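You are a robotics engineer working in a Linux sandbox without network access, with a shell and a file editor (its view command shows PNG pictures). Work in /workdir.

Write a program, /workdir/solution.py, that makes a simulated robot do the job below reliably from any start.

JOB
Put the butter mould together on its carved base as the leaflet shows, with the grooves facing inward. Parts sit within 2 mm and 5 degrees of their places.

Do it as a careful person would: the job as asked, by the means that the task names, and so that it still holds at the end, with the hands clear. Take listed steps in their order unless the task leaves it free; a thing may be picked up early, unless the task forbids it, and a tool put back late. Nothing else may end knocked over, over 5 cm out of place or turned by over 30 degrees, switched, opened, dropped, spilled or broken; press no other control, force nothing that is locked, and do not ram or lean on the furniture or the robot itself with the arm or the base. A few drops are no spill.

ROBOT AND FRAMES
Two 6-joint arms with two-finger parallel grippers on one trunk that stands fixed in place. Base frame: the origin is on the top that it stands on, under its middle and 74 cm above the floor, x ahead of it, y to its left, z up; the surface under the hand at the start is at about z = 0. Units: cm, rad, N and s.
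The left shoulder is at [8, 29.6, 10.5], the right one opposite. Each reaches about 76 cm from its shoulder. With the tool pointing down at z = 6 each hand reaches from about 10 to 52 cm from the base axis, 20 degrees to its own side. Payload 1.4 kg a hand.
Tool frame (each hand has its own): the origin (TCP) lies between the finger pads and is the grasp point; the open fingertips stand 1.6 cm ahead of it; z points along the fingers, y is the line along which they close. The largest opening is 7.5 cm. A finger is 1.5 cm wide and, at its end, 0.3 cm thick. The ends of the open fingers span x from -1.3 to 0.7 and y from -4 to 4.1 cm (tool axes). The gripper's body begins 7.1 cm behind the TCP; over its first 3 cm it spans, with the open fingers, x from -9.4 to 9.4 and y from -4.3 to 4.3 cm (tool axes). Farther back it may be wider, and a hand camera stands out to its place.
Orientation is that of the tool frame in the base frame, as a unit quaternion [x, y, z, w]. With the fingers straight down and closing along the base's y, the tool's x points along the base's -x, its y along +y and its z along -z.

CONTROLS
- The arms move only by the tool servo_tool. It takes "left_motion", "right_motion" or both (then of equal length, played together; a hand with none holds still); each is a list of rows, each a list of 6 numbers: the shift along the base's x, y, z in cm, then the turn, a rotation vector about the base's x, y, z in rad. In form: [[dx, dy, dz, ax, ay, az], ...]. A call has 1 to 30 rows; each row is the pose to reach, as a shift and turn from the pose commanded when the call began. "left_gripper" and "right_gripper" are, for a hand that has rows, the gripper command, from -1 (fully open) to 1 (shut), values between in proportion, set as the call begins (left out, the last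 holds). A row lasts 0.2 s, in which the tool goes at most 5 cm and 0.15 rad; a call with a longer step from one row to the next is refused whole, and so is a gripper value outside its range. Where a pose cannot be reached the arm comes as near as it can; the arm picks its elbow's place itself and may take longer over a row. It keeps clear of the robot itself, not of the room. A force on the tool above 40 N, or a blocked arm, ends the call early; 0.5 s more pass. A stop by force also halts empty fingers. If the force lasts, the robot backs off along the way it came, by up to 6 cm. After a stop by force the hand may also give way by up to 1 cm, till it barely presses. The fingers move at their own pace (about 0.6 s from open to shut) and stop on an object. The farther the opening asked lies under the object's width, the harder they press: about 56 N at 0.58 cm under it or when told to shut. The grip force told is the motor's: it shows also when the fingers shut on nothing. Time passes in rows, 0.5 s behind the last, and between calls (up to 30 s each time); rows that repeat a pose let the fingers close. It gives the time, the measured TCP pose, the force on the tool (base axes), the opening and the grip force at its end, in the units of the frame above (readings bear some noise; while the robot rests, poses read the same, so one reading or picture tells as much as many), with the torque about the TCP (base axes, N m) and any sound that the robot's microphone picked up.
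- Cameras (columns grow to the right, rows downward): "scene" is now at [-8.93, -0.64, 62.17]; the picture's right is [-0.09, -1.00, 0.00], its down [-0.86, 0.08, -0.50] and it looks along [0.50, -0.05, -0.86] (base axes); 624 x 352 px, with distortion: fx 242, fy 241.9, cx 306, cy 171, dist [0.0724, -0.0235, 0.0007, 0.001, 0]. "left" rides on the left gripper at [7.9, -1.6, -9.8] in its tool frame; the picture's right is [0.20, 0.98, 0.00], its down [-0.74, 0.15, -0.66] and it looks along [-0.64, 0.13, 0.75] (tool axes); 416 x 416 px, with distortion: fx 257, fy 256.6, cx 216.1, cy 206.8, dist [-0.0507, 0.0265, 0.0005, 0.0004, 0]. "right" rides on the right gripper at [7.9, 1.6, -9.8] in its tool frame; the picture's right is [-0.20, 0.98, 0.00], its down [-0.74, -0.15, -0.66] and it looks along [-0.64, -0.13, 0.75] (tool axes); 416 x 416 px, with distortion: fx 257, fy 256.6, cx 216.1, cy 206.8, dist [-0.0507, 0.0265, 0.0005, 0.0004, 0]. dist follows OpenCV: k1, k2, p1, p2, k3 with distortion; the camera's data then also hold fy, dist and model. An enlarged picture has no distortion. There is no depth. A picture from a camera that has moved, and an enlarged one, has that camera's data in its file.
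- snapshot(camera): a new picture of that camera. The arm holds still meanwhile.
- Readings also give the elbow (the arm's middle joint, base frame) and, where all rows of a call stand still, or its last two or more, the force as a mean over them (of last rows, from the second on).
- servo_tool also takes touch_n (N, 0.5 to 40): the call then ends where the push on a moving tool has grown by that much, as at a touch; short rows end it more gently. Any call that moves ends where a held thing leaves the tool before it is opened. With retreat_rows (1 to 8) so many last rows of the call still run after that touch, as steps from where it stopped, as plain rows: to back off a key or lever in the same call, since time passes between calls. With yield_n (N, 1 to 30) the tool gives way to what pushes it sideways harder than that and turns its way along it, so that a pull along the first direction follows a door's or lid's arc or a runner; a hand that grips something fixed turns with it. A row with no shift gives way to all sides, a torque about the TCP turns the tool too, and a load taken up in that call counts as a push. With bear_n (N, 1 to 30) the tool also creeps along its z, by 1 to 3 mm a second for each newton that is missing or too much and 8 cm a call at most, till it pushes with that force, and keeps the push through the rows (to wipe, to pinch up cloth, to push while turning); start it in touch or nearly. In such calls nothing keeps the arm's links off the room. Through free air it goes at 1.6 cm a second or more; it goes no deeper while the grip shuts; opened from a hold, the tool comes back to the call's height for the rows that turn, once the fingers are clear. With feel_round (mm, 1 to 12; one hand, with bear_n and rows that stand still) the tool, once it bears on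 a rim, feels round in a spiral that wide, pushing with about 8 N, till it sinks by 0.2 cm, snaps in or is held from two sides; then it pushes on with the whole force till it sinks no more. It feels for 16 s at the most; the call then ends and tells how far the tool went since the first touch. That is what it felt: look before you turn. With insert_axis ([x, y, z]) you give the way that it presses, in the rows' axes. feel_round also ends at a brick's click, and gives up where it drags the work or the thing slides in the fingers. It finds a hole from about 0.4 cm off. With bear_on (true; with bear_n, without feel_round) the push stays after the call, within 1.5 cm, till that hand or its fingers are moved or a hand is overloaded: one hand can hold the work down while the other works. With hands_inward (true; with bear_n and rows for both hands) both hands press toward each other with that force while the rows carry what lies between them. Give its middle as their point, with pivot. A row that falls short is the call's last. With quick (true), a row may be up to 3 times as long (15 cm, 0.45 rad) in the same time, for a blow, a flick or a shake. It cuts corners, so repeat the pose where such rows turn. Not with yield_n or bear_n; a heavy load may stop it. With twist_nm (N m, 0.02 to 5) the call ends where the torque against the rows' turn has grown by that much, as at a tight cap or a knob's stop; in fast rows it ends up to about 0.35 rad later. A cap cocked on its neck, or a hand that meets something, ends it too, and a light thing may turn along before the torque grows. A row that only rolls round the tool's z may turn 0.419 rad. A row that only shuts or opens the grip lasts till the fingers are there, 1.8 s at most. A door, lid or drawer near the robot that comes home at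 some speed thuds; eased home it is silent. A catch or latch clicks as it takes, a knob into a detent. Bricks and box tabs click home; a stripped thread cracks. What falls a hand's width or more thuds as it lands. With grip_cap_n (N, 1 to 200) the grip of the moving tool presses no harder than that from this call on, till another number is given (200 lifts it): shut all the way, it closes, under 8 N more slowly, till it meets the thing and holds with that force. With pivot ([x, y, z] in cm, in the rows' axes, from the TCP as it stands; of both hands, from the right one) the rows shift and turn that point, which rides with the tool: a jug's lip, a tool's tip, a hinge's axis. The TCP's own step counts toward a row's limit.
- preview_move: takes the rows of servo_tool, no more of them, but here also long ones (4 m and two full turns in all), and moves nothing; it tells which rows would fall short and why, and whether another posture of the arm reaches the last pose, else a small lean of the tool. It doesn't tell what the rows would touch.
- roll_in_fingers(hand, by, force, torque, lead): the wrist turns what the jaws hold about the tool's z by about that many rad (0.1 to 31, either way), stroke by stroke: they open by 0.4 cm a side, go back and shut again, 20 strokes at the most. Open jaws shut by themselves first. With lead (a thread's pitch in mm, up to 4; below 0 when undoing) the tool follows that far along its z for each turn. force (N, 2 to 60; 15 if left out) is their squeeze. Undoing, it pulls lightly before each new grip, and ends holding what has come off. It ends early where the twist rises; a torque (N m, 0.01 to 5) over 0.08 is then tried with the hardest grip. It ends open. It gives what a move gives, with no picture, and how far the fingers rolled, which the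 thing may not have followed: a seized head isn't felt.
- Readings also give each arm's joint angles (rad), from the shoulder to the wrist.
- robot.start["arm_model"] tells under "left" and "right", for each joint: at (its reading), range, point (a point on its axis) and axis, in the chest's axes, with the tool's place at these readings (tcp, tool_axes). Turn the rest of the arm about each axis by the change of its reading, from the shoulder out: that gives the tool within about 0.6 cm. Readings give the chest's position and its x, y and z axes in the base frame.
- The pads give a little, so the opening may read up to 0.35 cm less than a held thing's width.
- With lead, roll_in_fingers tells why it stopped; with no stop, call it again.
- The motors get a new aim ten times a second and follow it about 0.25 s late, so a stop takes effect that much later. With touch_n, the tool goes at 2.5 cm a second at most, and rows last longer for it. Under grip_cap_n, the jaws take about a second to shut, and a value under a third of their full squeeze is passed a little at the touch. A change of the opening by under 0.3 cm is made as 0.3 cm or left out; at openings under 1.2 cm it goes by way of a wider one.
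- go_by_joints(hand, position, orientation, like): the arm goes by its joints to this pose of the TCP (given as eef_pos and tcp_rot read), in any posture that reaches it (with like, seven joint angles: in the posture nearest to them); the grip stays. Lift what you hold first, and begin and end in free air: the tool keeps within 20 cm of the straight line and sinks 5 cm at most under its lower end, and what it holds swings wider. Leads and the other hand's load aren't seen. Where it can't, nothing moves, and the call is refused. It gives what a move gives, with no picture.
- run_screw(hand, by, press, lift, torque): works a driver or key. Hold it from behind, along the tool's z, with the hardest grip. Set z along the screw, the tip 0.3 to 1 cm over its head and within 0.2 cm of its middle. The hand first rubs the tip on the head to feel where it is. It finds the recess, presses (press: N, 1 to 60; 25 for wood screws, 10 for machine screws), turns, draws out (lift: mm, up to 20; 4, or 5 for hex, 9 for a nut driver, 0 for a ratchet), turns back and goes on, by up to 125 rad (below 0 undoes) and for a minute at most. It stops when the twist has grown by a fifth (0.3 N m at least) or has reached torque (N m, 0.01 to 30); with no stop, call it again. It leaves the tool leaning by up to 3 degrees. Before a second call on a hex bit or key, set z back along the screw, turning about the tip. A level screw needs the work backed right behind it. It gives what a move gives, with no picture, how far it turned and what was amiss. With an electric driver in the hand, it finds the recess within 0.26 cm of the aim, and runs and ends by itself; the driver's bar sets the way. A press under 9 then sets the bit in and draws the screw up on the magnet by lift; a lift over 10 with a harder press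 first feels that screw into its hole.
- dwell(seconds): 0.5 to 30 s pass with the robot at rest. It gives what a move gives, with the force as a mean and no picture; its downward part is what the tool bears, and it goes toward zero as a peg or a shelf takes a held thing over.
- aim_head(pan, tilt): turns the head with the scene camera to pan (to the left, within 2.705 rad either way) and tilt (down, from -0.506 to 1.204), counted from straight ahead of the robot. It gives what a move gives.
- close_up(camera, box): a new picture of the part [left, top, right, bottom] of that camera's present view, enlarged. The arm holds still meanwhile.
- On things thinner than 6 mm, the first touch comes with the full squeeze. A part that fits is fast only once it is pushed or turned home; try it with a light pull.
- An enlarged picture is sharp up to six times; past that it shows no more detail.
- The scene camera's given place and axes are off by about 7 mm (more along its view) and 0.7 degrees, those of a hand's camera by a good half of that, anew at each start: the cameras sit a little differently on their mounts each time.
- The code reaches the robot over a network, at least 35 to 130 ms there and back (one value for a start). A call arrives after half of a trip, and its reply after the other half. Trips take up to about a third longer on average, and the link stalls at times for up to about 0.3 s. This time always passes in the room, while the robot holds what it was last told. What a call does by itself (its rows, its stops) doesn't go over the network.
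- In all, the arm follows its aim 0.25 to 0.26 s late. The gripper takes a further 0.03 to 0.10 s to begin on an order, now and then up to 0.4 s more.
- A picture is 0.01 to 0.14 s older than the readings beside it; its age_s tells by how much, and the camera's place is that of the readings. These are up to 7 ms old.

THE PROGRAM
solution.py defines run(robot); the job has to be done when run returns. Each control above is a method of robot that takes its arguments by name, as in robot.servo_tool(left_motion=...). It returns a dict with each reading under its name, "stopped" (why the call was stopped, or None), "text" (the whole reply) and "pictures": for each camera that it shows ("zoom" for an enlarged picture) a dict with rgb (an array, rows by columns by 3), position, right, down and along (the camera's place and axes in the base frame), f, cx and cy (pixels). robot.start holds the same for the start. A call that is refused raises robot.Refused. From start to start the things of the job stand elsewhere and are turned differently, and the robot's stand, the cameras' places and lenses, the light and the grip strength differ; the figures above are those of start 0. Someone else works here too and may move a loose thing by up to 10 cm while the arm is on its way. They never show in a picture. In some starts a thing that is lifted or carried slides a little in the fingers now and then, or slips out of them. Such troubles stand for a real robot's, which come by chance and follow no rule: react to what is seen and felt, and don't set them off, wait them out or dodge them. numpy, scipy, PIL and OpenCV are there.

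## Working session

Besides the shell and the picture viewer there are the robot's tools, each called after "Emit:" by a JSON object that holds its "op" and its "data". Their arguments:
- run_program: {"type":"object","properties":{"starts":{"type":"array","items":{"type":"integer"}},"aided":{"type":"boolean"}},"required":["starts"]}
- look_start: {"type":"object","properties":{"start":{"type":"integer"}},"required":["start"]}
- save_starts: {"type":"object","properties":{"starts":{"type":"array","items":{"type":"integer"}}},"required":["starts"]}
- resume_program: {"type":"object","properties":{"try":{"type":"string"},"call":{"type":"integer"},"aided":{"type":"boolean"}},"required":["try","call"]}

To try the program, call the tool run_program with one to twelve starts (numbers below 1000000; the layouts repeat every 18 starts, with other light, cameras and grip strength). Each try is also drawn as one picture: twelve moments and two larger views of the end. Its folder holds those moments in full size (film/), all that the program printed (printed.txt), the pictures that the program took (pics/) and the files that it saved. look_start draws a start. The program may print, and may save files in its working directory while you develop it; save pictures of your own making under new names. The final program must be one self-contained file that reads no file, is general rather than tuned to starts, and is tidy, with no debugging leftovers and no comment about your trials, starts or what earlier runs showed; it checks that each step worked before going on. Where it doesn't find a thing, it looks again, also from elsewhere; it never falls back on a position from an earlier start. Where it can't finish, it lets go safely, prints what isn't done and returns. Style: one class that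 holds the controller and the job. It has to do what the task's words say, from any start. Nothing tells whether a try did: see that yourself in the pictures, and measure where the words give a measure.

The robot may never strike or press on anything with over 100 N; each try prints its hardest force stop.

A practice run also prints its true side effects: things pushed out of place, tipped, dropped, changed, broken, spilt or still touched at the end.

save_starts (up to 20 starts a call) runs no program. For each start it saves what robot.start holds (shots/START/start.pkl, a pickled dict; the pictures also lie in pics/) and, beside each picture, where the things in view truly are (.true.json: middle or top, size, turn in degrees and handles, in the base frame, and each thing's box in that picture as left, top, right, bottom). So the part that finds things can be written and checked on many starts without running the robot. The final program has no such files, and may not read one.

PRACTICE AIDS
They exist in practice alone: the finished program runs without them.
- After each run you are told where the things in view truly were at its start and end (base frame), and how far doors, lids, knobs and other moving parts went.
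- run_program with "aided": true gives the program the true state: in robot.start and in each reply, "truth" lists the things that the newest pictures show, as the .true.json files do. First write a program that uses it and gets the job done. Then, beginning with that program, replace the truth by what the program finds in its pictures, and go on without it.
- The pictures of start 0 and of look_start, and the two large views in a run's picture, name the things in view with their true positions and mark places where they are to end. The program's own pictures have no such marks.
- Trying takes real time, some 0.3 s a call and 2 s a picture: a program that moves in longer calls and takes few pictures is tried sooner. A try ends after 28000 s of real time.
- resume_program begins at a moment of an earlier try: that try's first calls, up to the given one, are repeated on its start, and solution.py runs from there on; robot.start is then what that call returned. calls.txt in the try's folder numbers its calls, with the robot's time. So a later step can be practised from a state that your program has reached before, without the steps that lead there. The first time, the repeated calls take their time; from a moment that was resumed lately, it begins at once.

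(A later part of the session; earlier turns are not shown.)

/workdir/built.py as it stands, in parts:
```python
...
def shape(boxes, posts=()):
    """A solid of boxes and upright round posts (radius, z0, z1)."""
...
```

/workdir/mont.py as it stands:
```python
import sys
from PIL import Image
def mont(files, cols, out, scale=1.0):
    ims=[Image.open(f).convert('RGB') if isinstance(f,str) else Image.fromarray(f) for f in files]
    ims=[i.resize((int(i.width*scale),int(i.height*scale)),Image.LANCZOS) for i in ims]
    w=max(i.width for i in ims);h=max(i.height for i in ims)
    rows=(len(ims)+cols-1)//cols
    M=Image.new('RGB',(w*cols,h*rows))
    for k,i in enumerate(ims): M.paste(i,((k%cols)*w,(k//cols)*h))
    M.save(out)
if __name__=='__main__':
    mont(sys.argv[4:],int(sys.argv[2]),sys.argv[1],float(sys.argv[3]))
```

```bash
cd /workdir && python3 - <<'E'
import cv2,numpy as np
def m(run,ks,out):
    ims=[cv2.imread(f'runs/{run}/look{k:03d}.jpg') for k in ks]
    w=max(i.shape[1] for i in ims)
    ims=[np.pad(i,((0,0),(0,w-i.shape[1]),(0,0))) for i in ims]
    cv2.imwrite(out,np.vstack(ims))
m('023_start142',[69,72],'tmp/a.png'); m('023_start142',[73,75],'tmp/b.png'); m('023_start126',[78,87],'tmp/c.png')
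E
sed -n 1,200p runs/023_start142/dev.txt | grep -n -i "tie" | tail -32 | head -22 | cut -c1-220
```

```text
155:332 494s   look56 l sw=0.15 hand[-0.6 0.8 -10.0 | 0.98 1.63 -0.11] st=2.9 base:301,0.83 board:41,0.97 side:91,0.92 tie:112,0.91 plunger:40,1.00 side:141,0.95 board:17,1.00 tie:101,0.62 load[-1.7 0.1 -0.8 | 0.11 -2.02
156:332 494s   look57 l sw=-1.00 hand[-0.6 0.7 -10.1 | 1.00 1.60 -0.11] st=3.0 base:302,0.83 board:41,0.97 side:90,0.92 tie:111,0.91 plunger:42,1.00 side:140,0.95 board:11,1.00 tie:112,0.74 load[-0.2 0.1 0.3 | -0.06 -0.0
157:336 502s   look58 l sw=0.00 hand[0.9 0.8 -0.2 | 0.13 -0.04 -0.01] st=0.6 base:287,0.90 board:30,0.97 side:105,0.96 tie:26,0.98 plunger:57,0.96 side:129,0.95 board:33,0.83 tie:69,0.81 load[-0.3 0.1 -0.4 | 0.05 -1.02 -
158:336 502s plan tie at [41.85  3.37] n=1 left cost 8.5 slant 11 twist 0 pad [ 0.04 -0.4   2.72] -> rest [35.5 38.  -0. ]
159:340 508s   look59 l sw=0.14 hand[-0.0 -0.0 -0.0 | -0.00 0.00 -0.00] st=0.0 tie:49,0.45 load[0.6 -0.0 0.2 | 0.01 0.17 0.04]
161:344 512s survey: base(41.3,11.0,1.1) board(41.2,16.8,5.0)S side(45.0,11.1,4.6)S tie(41.2,18.4,7.1)S plunger(59.6,21.6,4.2) side(37.7,10.9,4.6)S board(41.5,5.2,4.9)S tie(22.6,42.0,26.1)T22
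162:344 512s plan tie at [23.   42.27] n=1 left cost 8.4 slant 11 twist 5 pad [ 0.04 -0.4   2.72] -> rest [49.5 39.  -0. ]
163:347 516s   look60 l sw=0.53 hand[3.4 4.8 7.6 | 1.67 0.03 -5.49] st=2.8 base:46,0.94 side:32,0.77 tie:28,0.92 plunger:25,0.95 tie:51,0.62 load[2.0 -0.0 3.6 | 0.00 3.87 -0.03]
164:349 518s   look61 l sw=0.14 hand[-2.0 -0.2 -1.1 | 0.01 0.11 0.14] st=0.6 base:40,0.86 plunger:15,1.00 tie:52,0.60 load[-0.1 0.0 0.3 | -0.01 0.15 -0.01]
166:356 526s   look62 l sw=0.00 hand[0.7 -0.2 -0.0 | -0.05 -0.11 -0.04] st=0.5 base:38,0.83 plunger:19,0.93 tie:63,0.48
167:356 526s   look63 l sw=0.11 hand[0.7 -0.2 -0.0 | -0.05 -0.11 -0.04] st=0.5 base:38,0.83 plunger:19,0.93 tie:63,0.48
168:356 526s   look64 l sw=0.21 hand[0.7 -0.2 -0.0 | -0.05 -0.11 -0.04] st=0.5 base:38,0.83 plunger:19,0.93 tie:63,0.48
169:356 526s plan tie at [49.41 39.17] n=1 left cost 2.0 slant 15 twist 0 pad [0.  0.  2.6] -> seat [-7.4  0.   5.8]
170:361 532s   look65 l sw=0.00 hand[1.5 -0.8 -0.3 | -0.45 -0.31 -0.24] st=1.4 base:53,0.89 side:15,0.75 tie:43,0.98 plunger:45,0.91 side:15,1.00 tie:65,0.67
171:361 532s plan tie at [49.3  39.22] n=1 left cost 2.1 slant 15 twist 0 pad [0.  0.  2.6] -> seat [-7.4  0.   5.8]
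172:364 535s   look66 l sw=0.00 hand[-0.5 -0.4 -0.1 | -0.01 0.08 0.12] st=0.5 base:41,0.78 plunger:24,0.90 tie:61,0.43
173:364 535s   look67 l sw=0.11 hand[-0.5 -0.4 0.1 | 0.02 0.09 0.11] st=0.5 base:41,0.78 plunger:24,0.90 tie:62,0.52
174:364 535s   look68 l sw=0.21 hand[-0.5 -0.4 0.1 | 0.02 0.09 0.11] st=0.5 base:41,0.78 plunger:24,0.90 tie:62,0.52
176:369 544s plan tie at [49.56 39.57] n=1 left cost 1.1 slant 15 twist 0 pad [ 0.  -0.   2.6] -> seat [-7.4  0.   5.8]
177:374 550s   look69 l sw=0.19 hand[4.3 -0.1 -6.5 | -0.16 1.11 -0.12] st=2.1 base:305,0.86 board:41,0.98 side:98,0.93 tie:115,0.92 plunger:44,0.99 side:157,0.96 board:16,1.00 tie:71,0.72 load[-1.0 0.1 4.8 | 0.08 1.56 0.
178:378 556s   look70 l sw=0.00 hand[-0.1 -0.4 -0.6 | 0.08 0.08 0.01] st=0.4 base:248,0.89 board:28,1.00 side:107,0.95 tie:72,0.96 plunger:74,0.98 side:134,0.94 board:39,0.83 tie:58,0.74 load[-0.1 -0.1 0.0 | 0.06 0.30 -0
179:381 561s   look71 l sw=0.00 hand[0.2 0.3 0.1 | 0.07 -0.05 0.00] st=0.5 base:245,0.89 board:28,1.00 side:111,0.96 tie:70,0.98 plunger:75,0.98 side:135,0.94 board:40,0.95 tie:78,0.74 load[0.2 0.0 -0.4 | 0.06 0.37 0.13]
```

View /workdir/tmp/a.png

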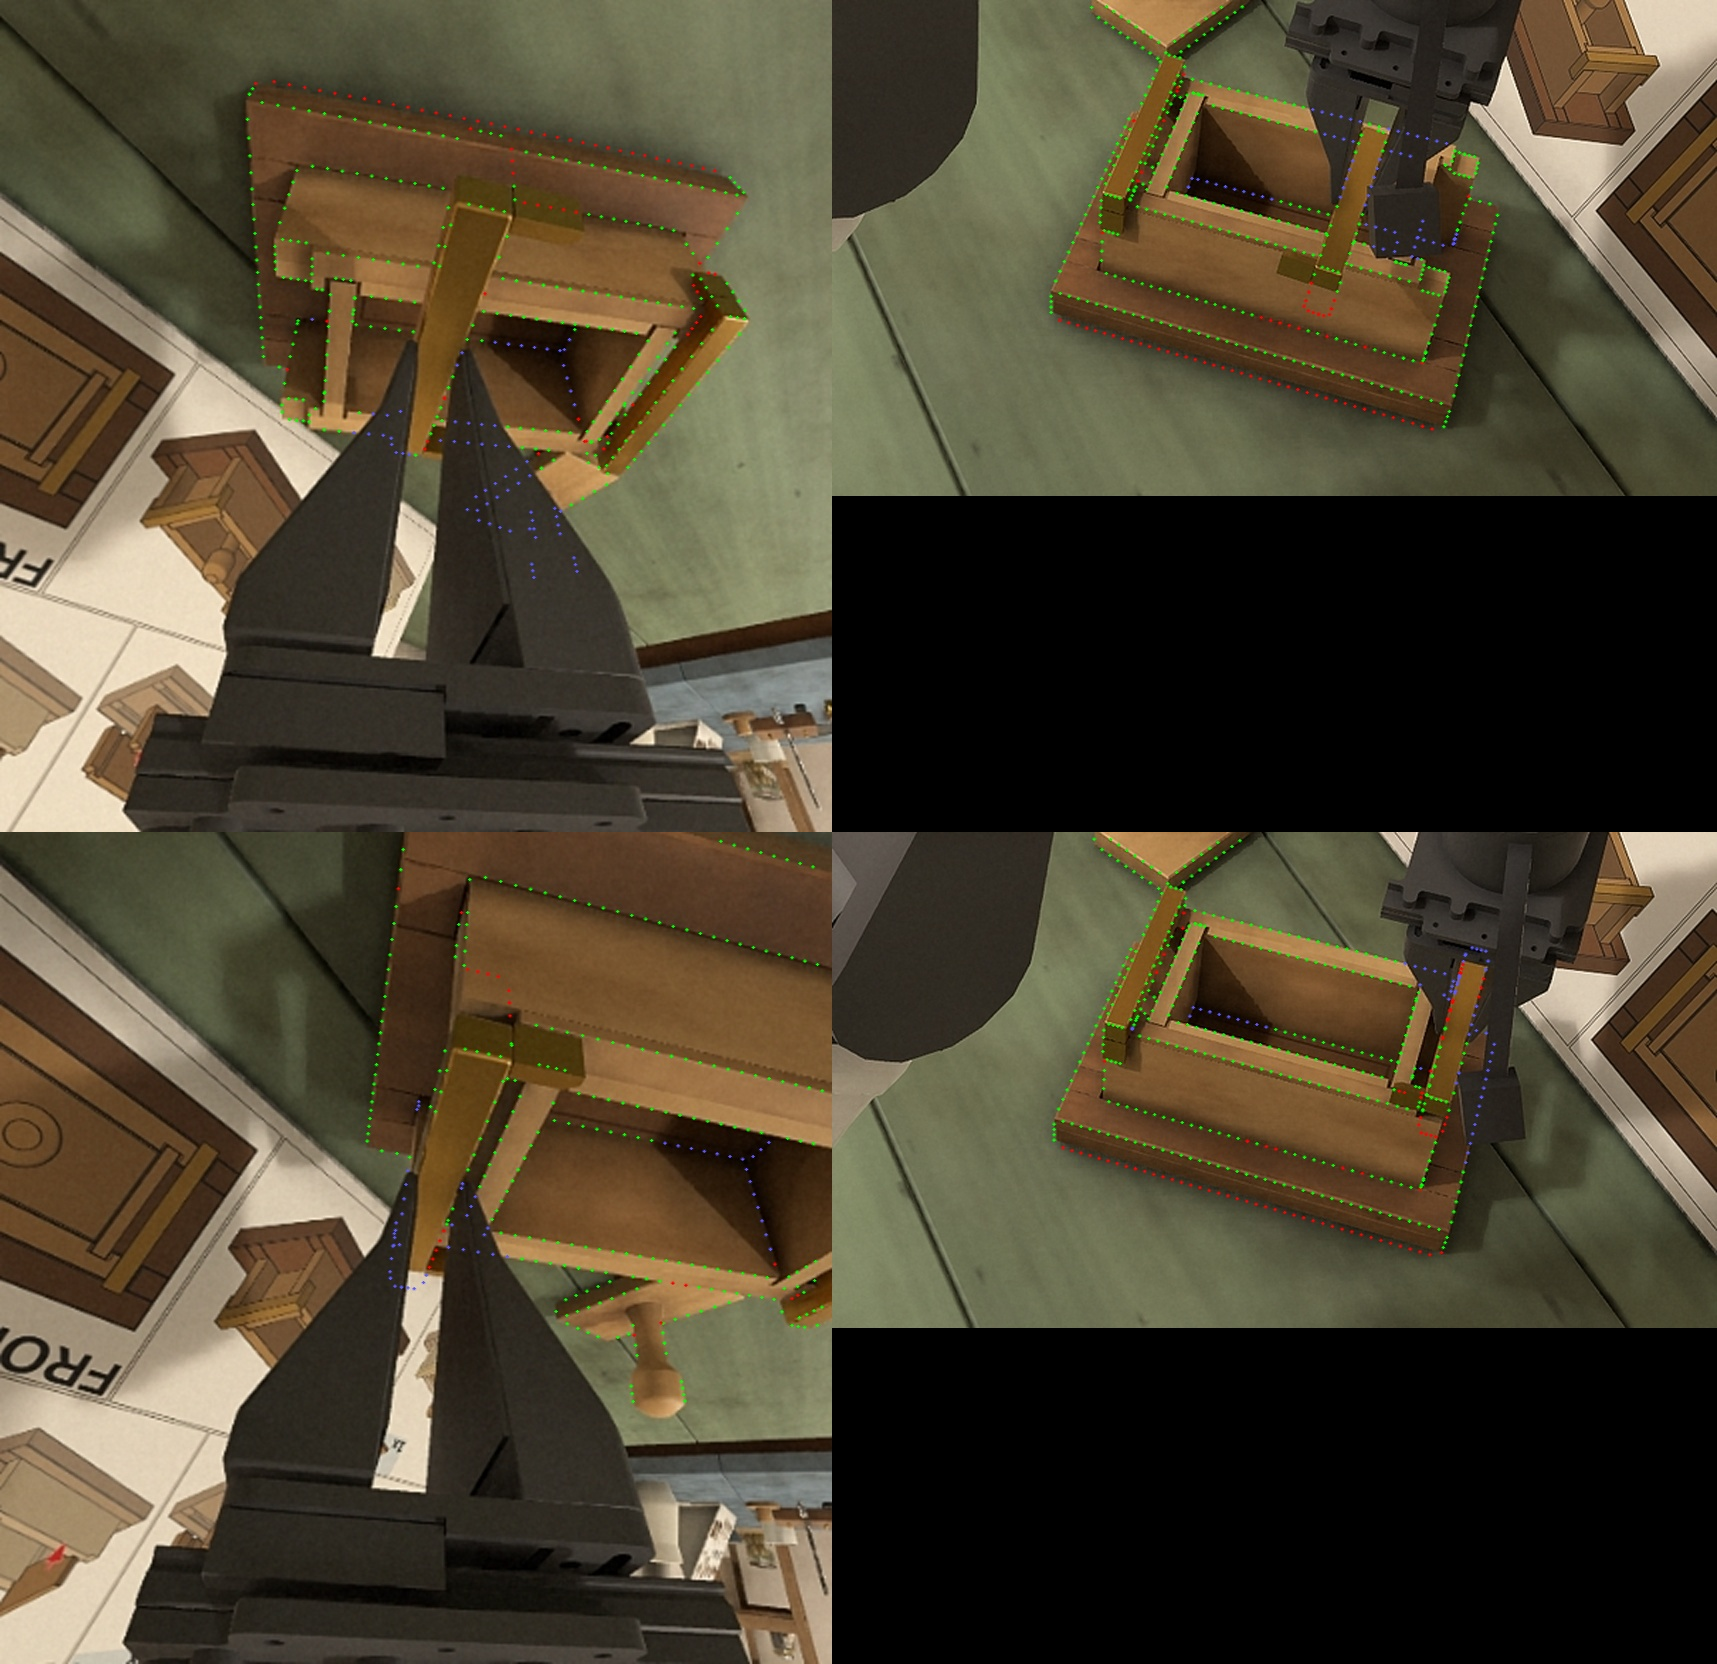

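View /workdir/tmp/b.png

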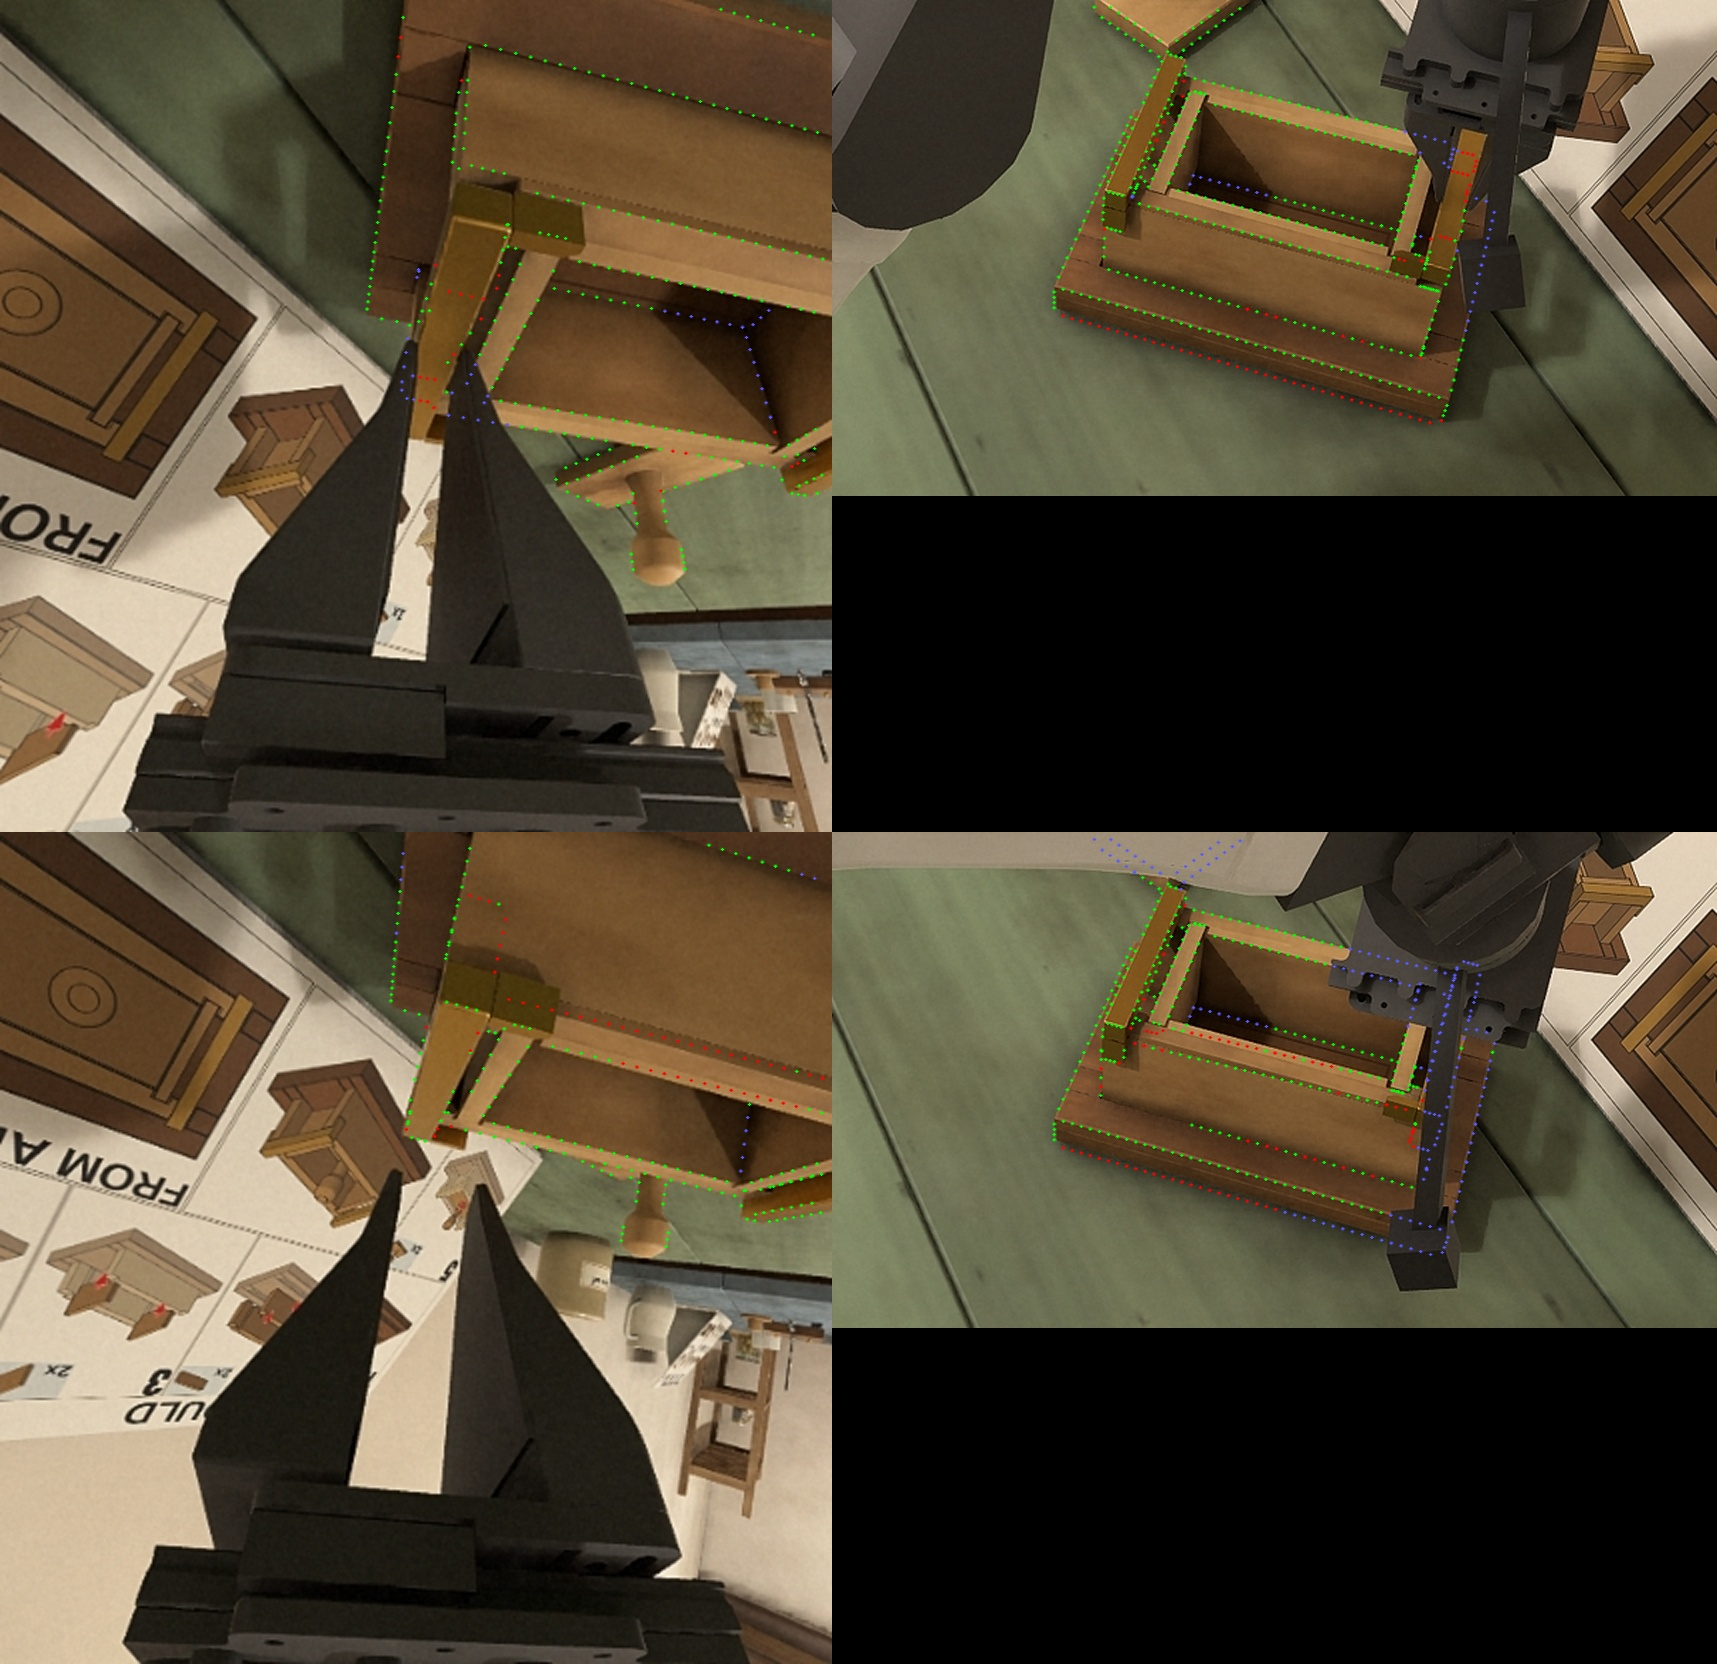

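View /workdir/tmp/c.png

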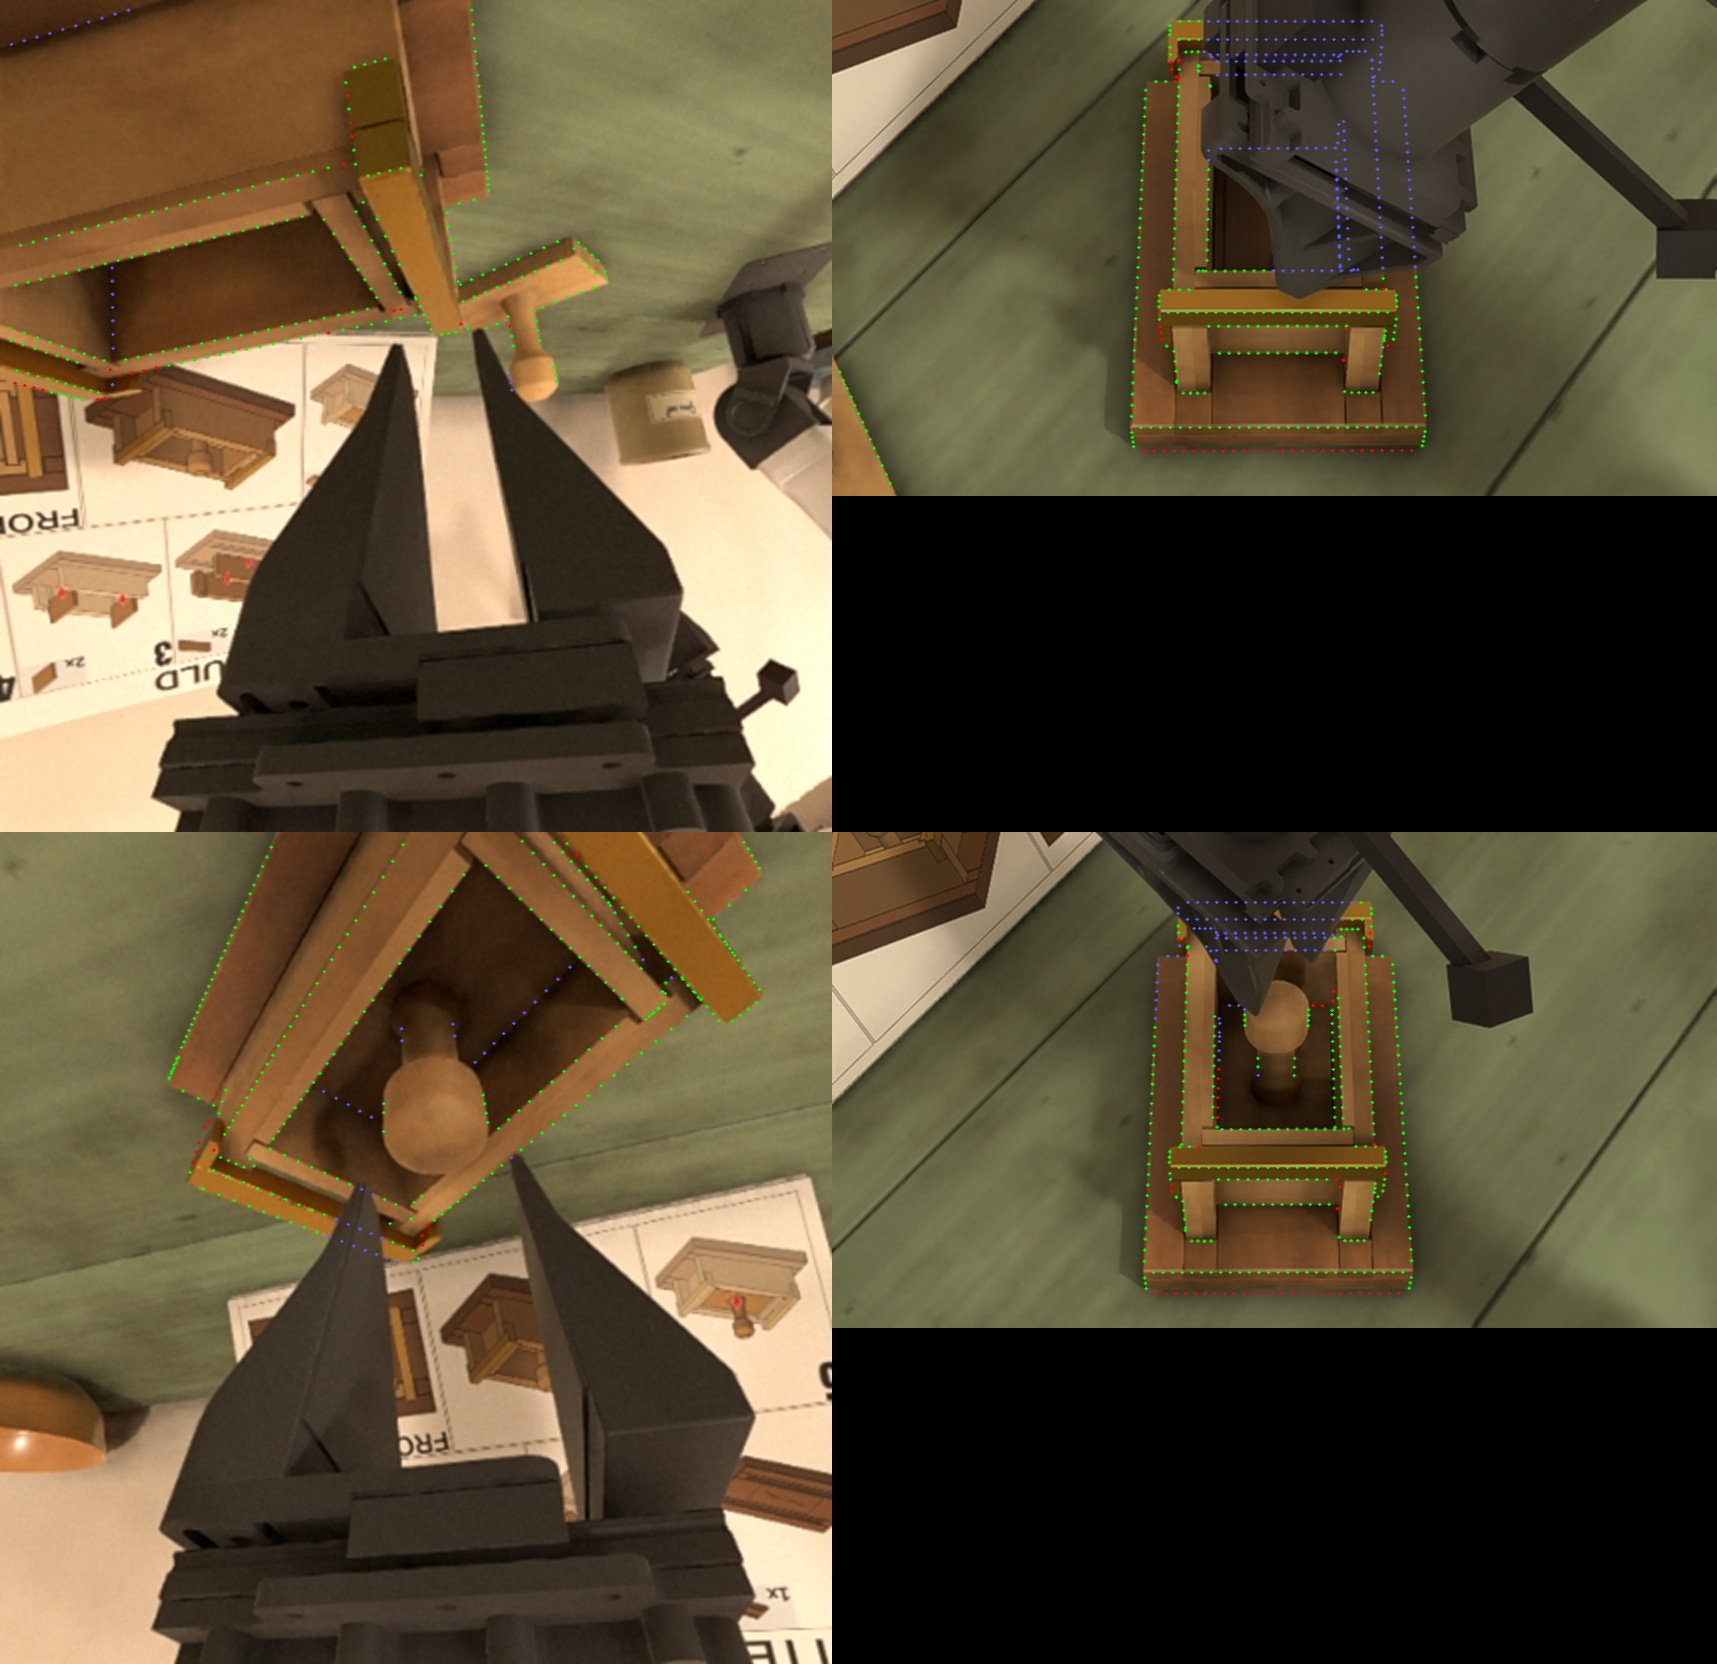

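```bash
cd /workdir && cat tmp/snap.py; cat tmp/t_looks.py | head -50; cat dev.py | head -60; nproc; ls runs | sed 's/_start.*//' | sort | uniq -c | tr '\n' ' '; for r in runs/0*; do [ -f $r/snaps.pkl ] && echo $r; done | sed 's/_start.*//' | sort | uniq -c
```

```text
import sys; sys.path.insert(0,'/workdir')
from dev import *
load_src()
from harness import *
class R(Replay): replay=True
_c={}
def restore(run,k,cls=Dev):
    """builder, arm, subject, args just before look k"""
    if run not in _c: _c.clear(); _c[run]=(pickle.load(open(f'/workdir/runs/{run}/log.pkl','rb')),pickle.load(open(f'/workdir/runs/{run}/snaps.pkl','rb')))
    log,snaps=_c[run]; n,parts,arms,head,room,arm,subject,a,readings=pickle.loads(snaps[k])
    b=cls.__new__(cls); b.robot=R(log); b.robot.i=n+1; b.readings=readings; b.parts,b.arms,b.head,b.room=parts,arms,head,room
    b.clutter=[]; b.chance=np.random.default_rng(1); b.folder='/workdir/tmp/rep'; b.out=sys.stdout; b.count=k-1
    return b,arm,subject,a
def keys(run): return list(pickle.load(open(f'/workdir/runs/{run}/snaps.pkl','rb')))
"""replays logged looks with the current source; prints support and pose results to a pickle"""
exec(open('/workdir/tmp/snap.py').read())
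import io
out={}
class Q(Dev):
    def note(s,arm,result,rough): s.last=result; s.notes=getattr(s,'notes',0)+1
for run in sys.argv[2:]:
    for k in keys(run):
        b,arm,subject,a=restore(run,k,Q); b.out=io.StringIO(); b.failed_grips=[]; b.riders=[]
        try: MouldBuilder.look(b,arm,subject,*a); err=None
        except RuntimeError as e: err=str(e)
        r=b.last; hv=[m.view for m in r.found if m.view.size[0]==416]
        out[run,k]=dict(err=err,tool=b.tool(arm),load=None if arm.load is None else arm.load.pose,base=b.base().pose,subject=subject.pose,
            stand=support(r,b.standing(),hv),held=support(r,[arm.load],hv) if arm.load else (0,0),notes=b.notes)
pickle.dump(out,open(sys.argv[1],'wb'))
import sys,pickle,json,time,glob,os
sys.path.insert(0,'/workdir')
from mont import mont
def load_src(names=None):
    import build,importlib
    open('/workdir/built.py','w').write(build.source())
    import built
    return vars(built)
def draw(G,view,things,scale=2,marks=None):
    import cv2,numpy as np
    im=cv2.resize(view.rgb,None,fx=scale,fy=scale,interpolation=cv2.INTER_CUBIC)
    if marks is None:
        if not things: return im
        m=G['outline'](view,things,4)
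        for p in m.pixels: cv2.circle(im,tuple(np.round(((p+.5)*scale-.5)*8).astype(int)),4,(0,255,255),-1,cv2.LINE_AA,3)
    else:
        for p,o,me in zip(marks.pixels,marks.open,marks.met):
            c=(90,90,255) if not o else (0,255,0) if me else (255,0,0)
            cv2.circle(im,tuple(np.round(((p+.5)*scale-.5)*8).astype(int)),8,c,-1,cv2.LINE_AA,3)
    return im
class Replay:
    def __init__(s,log): s.log=log; s.i=1; s.start=log[0][2]; s.Refused=KeyError
    def __getattr__(s,n):
        def f(**kw):
            e=s.log[s.i]; assert e[0]==n,(s.i,e[0],n); s.i+=1; return e[2]
        return f
def truth_of(layout,G):
    import numpy as np
    return [G['new_part'](o['name'].split()[-1],G['flat_pose'](*o['centre'][:2],0,np.radians(o['yaw']))) for o in layout if o['name'].split()[-1] in G['SHAPES']]
def compare(G,parts,truth):
    import numpy as np
    out=[]
    for p in parts:
        t=min((t for t in truth if t.kind==p.kind),key=lambda t:np.linalg.norm(t.pose[:3,3]-p.pose[:3,3]))
        g=min((G['gap'](p.pose,t.pose@G['flat_pose'](0,0,0,a)) for a in((0,) if p.kind=='side' else(0,np.pi))),key=lambda g:np.linalg.norm(g[3:]))
        out.append(np.r_[g[:3],np.degrees(g[3:])])
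    return np.array(out)
2
      1 001       1 003       1 004       1 005       1 006       1 007       3 008       8 009       1 010       4 011       4 012       4 013       4 014       4 015       4 016       4 017       4 018       2 019       1 020      12 021      12 022      12 023       4 runs/015
      4 runs/016
      4 runs/017
      4 runs/018
      2 runs/019
      1 runs/020
     12 runs/021
     12 runs/022
     12 runs/023
```

```bash
cd /workdir && for r in runs/023_start*; do echo "== $r"; grep -A400 "TEST drop tie" $r/dev.txt | grep -E "survey|TROUBLE|TEST" | sed -E 's/(base|board|side|plunger)\([^)]*\)[ST0-9]* ?//g' | head -12 | cut -c1-110 | tr '\n' ';' ; echo; done
```

```text
== runs/023_start126
230 352s TEST drop tie 11.0;233 356s TROUBLE the tie slipped out of the fingers;240 361s survey: tie(63.0,-18.8,1.3) tie(43.7,-18.8,1.3);244 371s TROUBLE the right hand does not see the parts where they were;250 375s survey: tie(62.8,-18.7,1.3) tie(43.7,-18.5,1.3);257 389s TROUBLE the right hand does not see the parts where they were;264 396s survey: tie(62.6,-18.7,1.3) tie(43.5,-18.7,1.3);271 411s TROUBLE the right hand does not see the parts where they were;278 418s survey: tie(62.6,-18.8,1.3) tie(43.6,-18.5,1.3);287 441s TROUBLE the right hand does not see the parts where they were;294 447s survey: tie(62.6,-18.8,1.3) tie(43.6,-18.5,1.3);301 461s TROUBLE the right hand does not see the parts where they were;
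== runs/023_start127
255 393s TEST drop tie 8.4;258 396s TROUBLE the tie slipped out of the fingers;267 402s survey: tie(44.5,10.1,1.3) tie(31.3,4.5,0.5)T90;379 584s TEST drop plunger 9.4;381 586s TROUBLE the plunger slipped out of the fingers;387 590s survey: tie(24.8,38.6,7.2)S tie(34.6,27.6,7.2)S ;428 646s survey: tie(24.8,38.6,7.1)S tie(34.6,27.6,7.1)S ;
== runs/023_start128
311 471s TEST drop tie 9.0;314 474s TROUBLE the tie slipped out of the fingers;320 478s survey: tie(56.0,-41.0,1.3) tie(41.4,-30.2,0.5)T90;385 584s TROUBLE the right hand does not see the parts where they were;391 588s survey: tie(38.7,-11.4,7.1)S tie(58.3,-37.6,4.9)T90;395 594s TROUBLE the right hand does not see the parts where they were;401 598s survey: tie(38.7,-11.4,7.1)S tie(58.3,-37.6,4.9)T90;405 605s TROUBLE the right hand does not see the parts where they were;411 610s survey: tie(38.7,-11.4,7.1)S tie(58.3,-37.6,4.9)T90;460 688s TEST drop plunger 8.4;462 690s TROUBLE the plunger slipped out of the fingers;469 696s survey: tie(38.8,-11.3,7.1)S tie(28.3,-21.7,7.1)S ;
== runs/023_start129
279 426s TEST drop tie 8.7;282 429s TROUBLE the tie slipped out of the fingers;289 434s survey: tie(74.5,-29.1,1.3) tie(64.1,-33.6,0.6)T90;366 564s TROUBLE the fingers missed the tie;374 572s survey: tie(42.4,-11.0,7.1)S tie(67.3,-36.4,0.5)T90;476 730s TEST drop plunger 9.8;479 734s TROUBLE the plunger slipped out of the fingers;485 739s survey: tie(42.5,-11.0,7.1)S tie(31.0,-20.3,7.1)S ;525 797s survey: tie(42.5,-11.1,7.1)S tie(31.0,-20.4,7.1)S ;
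== runs/023_start130
302 442s TEST drop tie 8.8;305 445s TROUBLE the tie slipped out of the fingers;311 450s survey: tie(65.0,-26.6,1.3) tie(37.3,-17.3,1.3);418 613s TEST drop plunger 11.4;421 616s TROUBLE the plunger slipped out of the fingers;426 621s survey: tie(25.1,-31.6,7.2)S tie(34.8,-20.2,7.1)S ;467 677s survey: tie(25.1,-31.6,7.1)S tie(34.8,-20.2,7.1)S ;
== runs/023_start132

== runs/023_start135
257 381s TEST drop tie 10.6;260 385s TROUBLE the tie slipped out of the fingers;268 389s survey: tie(57.1,-34.2,1.3) tie(22.6,-7.8,1.3);313 459s TROUBLE the tie slipped out of the fingers;321 465s survey: tie(32.1,-0.2,7.2)S tie(22.7,-7.8,1.3);329 477s TROUBLE the right hand does not see the parts where they were;337 483s survey: tie(32.0,-0.1,7.2)S tie(25.7,-12.8,1.3);341 490s TROUBLE the right hand does not see the parts where they were;348 494s survey: tie(32.0,-0.1,7.2)S tie(25.7,-12.9,1.3);356 505s TROUBLE the right hand does not see the parts where they were;364 511s survey: tie(32.0,-0.1,7.2)S tie(25.7,-12.9,1.3);368 517s TROUBLE the right hand does not see the parts where they were;
== runs/023_start136
284 450s TEST drop tie 10.4;287 454s TROUBLE the tie slipped out of the fingers;296 461s survey: tie(56.1,-15.0,1.3) tie(45.2,-9.0,1.3)T180;356 565s TROUBLE the right hand does not see the parts where they were;364 573s survey: tie(34.6,-11.1,7.1)S tie(39.8,-38.6,1.3)T180;389 613s TROUBLE the right hand does not see the parts where they were;397 621s survey: tie(34.6,-11.2,7.1)S tie(33.6,-32.1,1.3)T180;436 688s TROUBLE the fingers missed the tie;445 696s survey: tie(34.6,-11.1,7.1)S tie(44.8,-44.4,4.9)T90;464 730s TROUBLE the right hand does not see the parts where they were;471 735s survey: tie(34.7,-11.1,7.1)S tie(20.9,-40.6,28.5)T131;533 835s TEST drop plunger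 8.6;
== runs/023_start137
214 314s TEST drop tie 9.1;217 317s TROUBLE the tie slipped out of the fingers;223 320s survey: tie(65.6,-36.4,1.3) tie(42.8,-32.9,0.6)T90;333 494s TEST drop plunger 8.8;336 497s TROUBLE the plunger slipped out of the fingers;340 501s survey: tie(37.1,-7.0,7.1)S tie(40.2,-21.6,7.2)S ;396 584s survey: tie(37.2,-7.0,7.1)S tie(40.3,-21.6,7.1)S ;
== runs/023_start138

== runs/023_start139
234 346s TEST drop tie 8.4;237 350s TROUBLE the tie slipped out of the fingers;245 356s survey: tie(56.8,-19.0,1.3) tie(29.6,-2.2,1.3);257 379s TROUBLE the fingers missed the tie;266 387s survey: tie(56.8,-19.0,1.3) tie(29.5,-2.5,1.3);274 402s TROUBLE the left hand does not see the parts where they were;283 410s survey: tie(56.8,-19.0,1.3) tie(29.5,-2.5,1.3);295 433s TROUBLE the fingers missed the tie;304 441s survey: tie(56.7,-19.0,1.3) tie(29.6,-2.5,1.3);320 477s TROUBLE the tie slipped out of the fingers;326 481s survey: tie(29.6,-2.2,1.3) tie(44.8,-21.3,0.6)T90;338 508s TROUBLE the fingers missed the tie;
== runs/023_start142
257 388s TEST drop tie 8.2;260 391s TROUBLE the tie slipped out of the fingers;267 397s survey: tie(24.1,28.3,1.3) tie(19.8,-5.1,0.5)T90;308 461s TROUBLE the right hand does not see the parts where they were;314 467s survey: tie(41.3,18.4,7.1)S tie(9.2,-7.5,1.3);340 508s TROUBLE the left hand does not see the parts where they were;344 512s survey: tie(41.2,18.4,7.1)S tie(22.6,42.0,26.1)T22;410 606s TEST drop plunger 8.1;412 608s TROUBLE the plunger slipped out of the fingers;415 608s survey: tie(40.8,18.7,7.4)T20 tie(41.4,3.9,7.4)T20 ;415 608s TROUBLE no way to take the tie;418 608s survey: tie(40.8,18.7,7.4)T20 tie(41.3,3.9,7.4)T20 ;
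```

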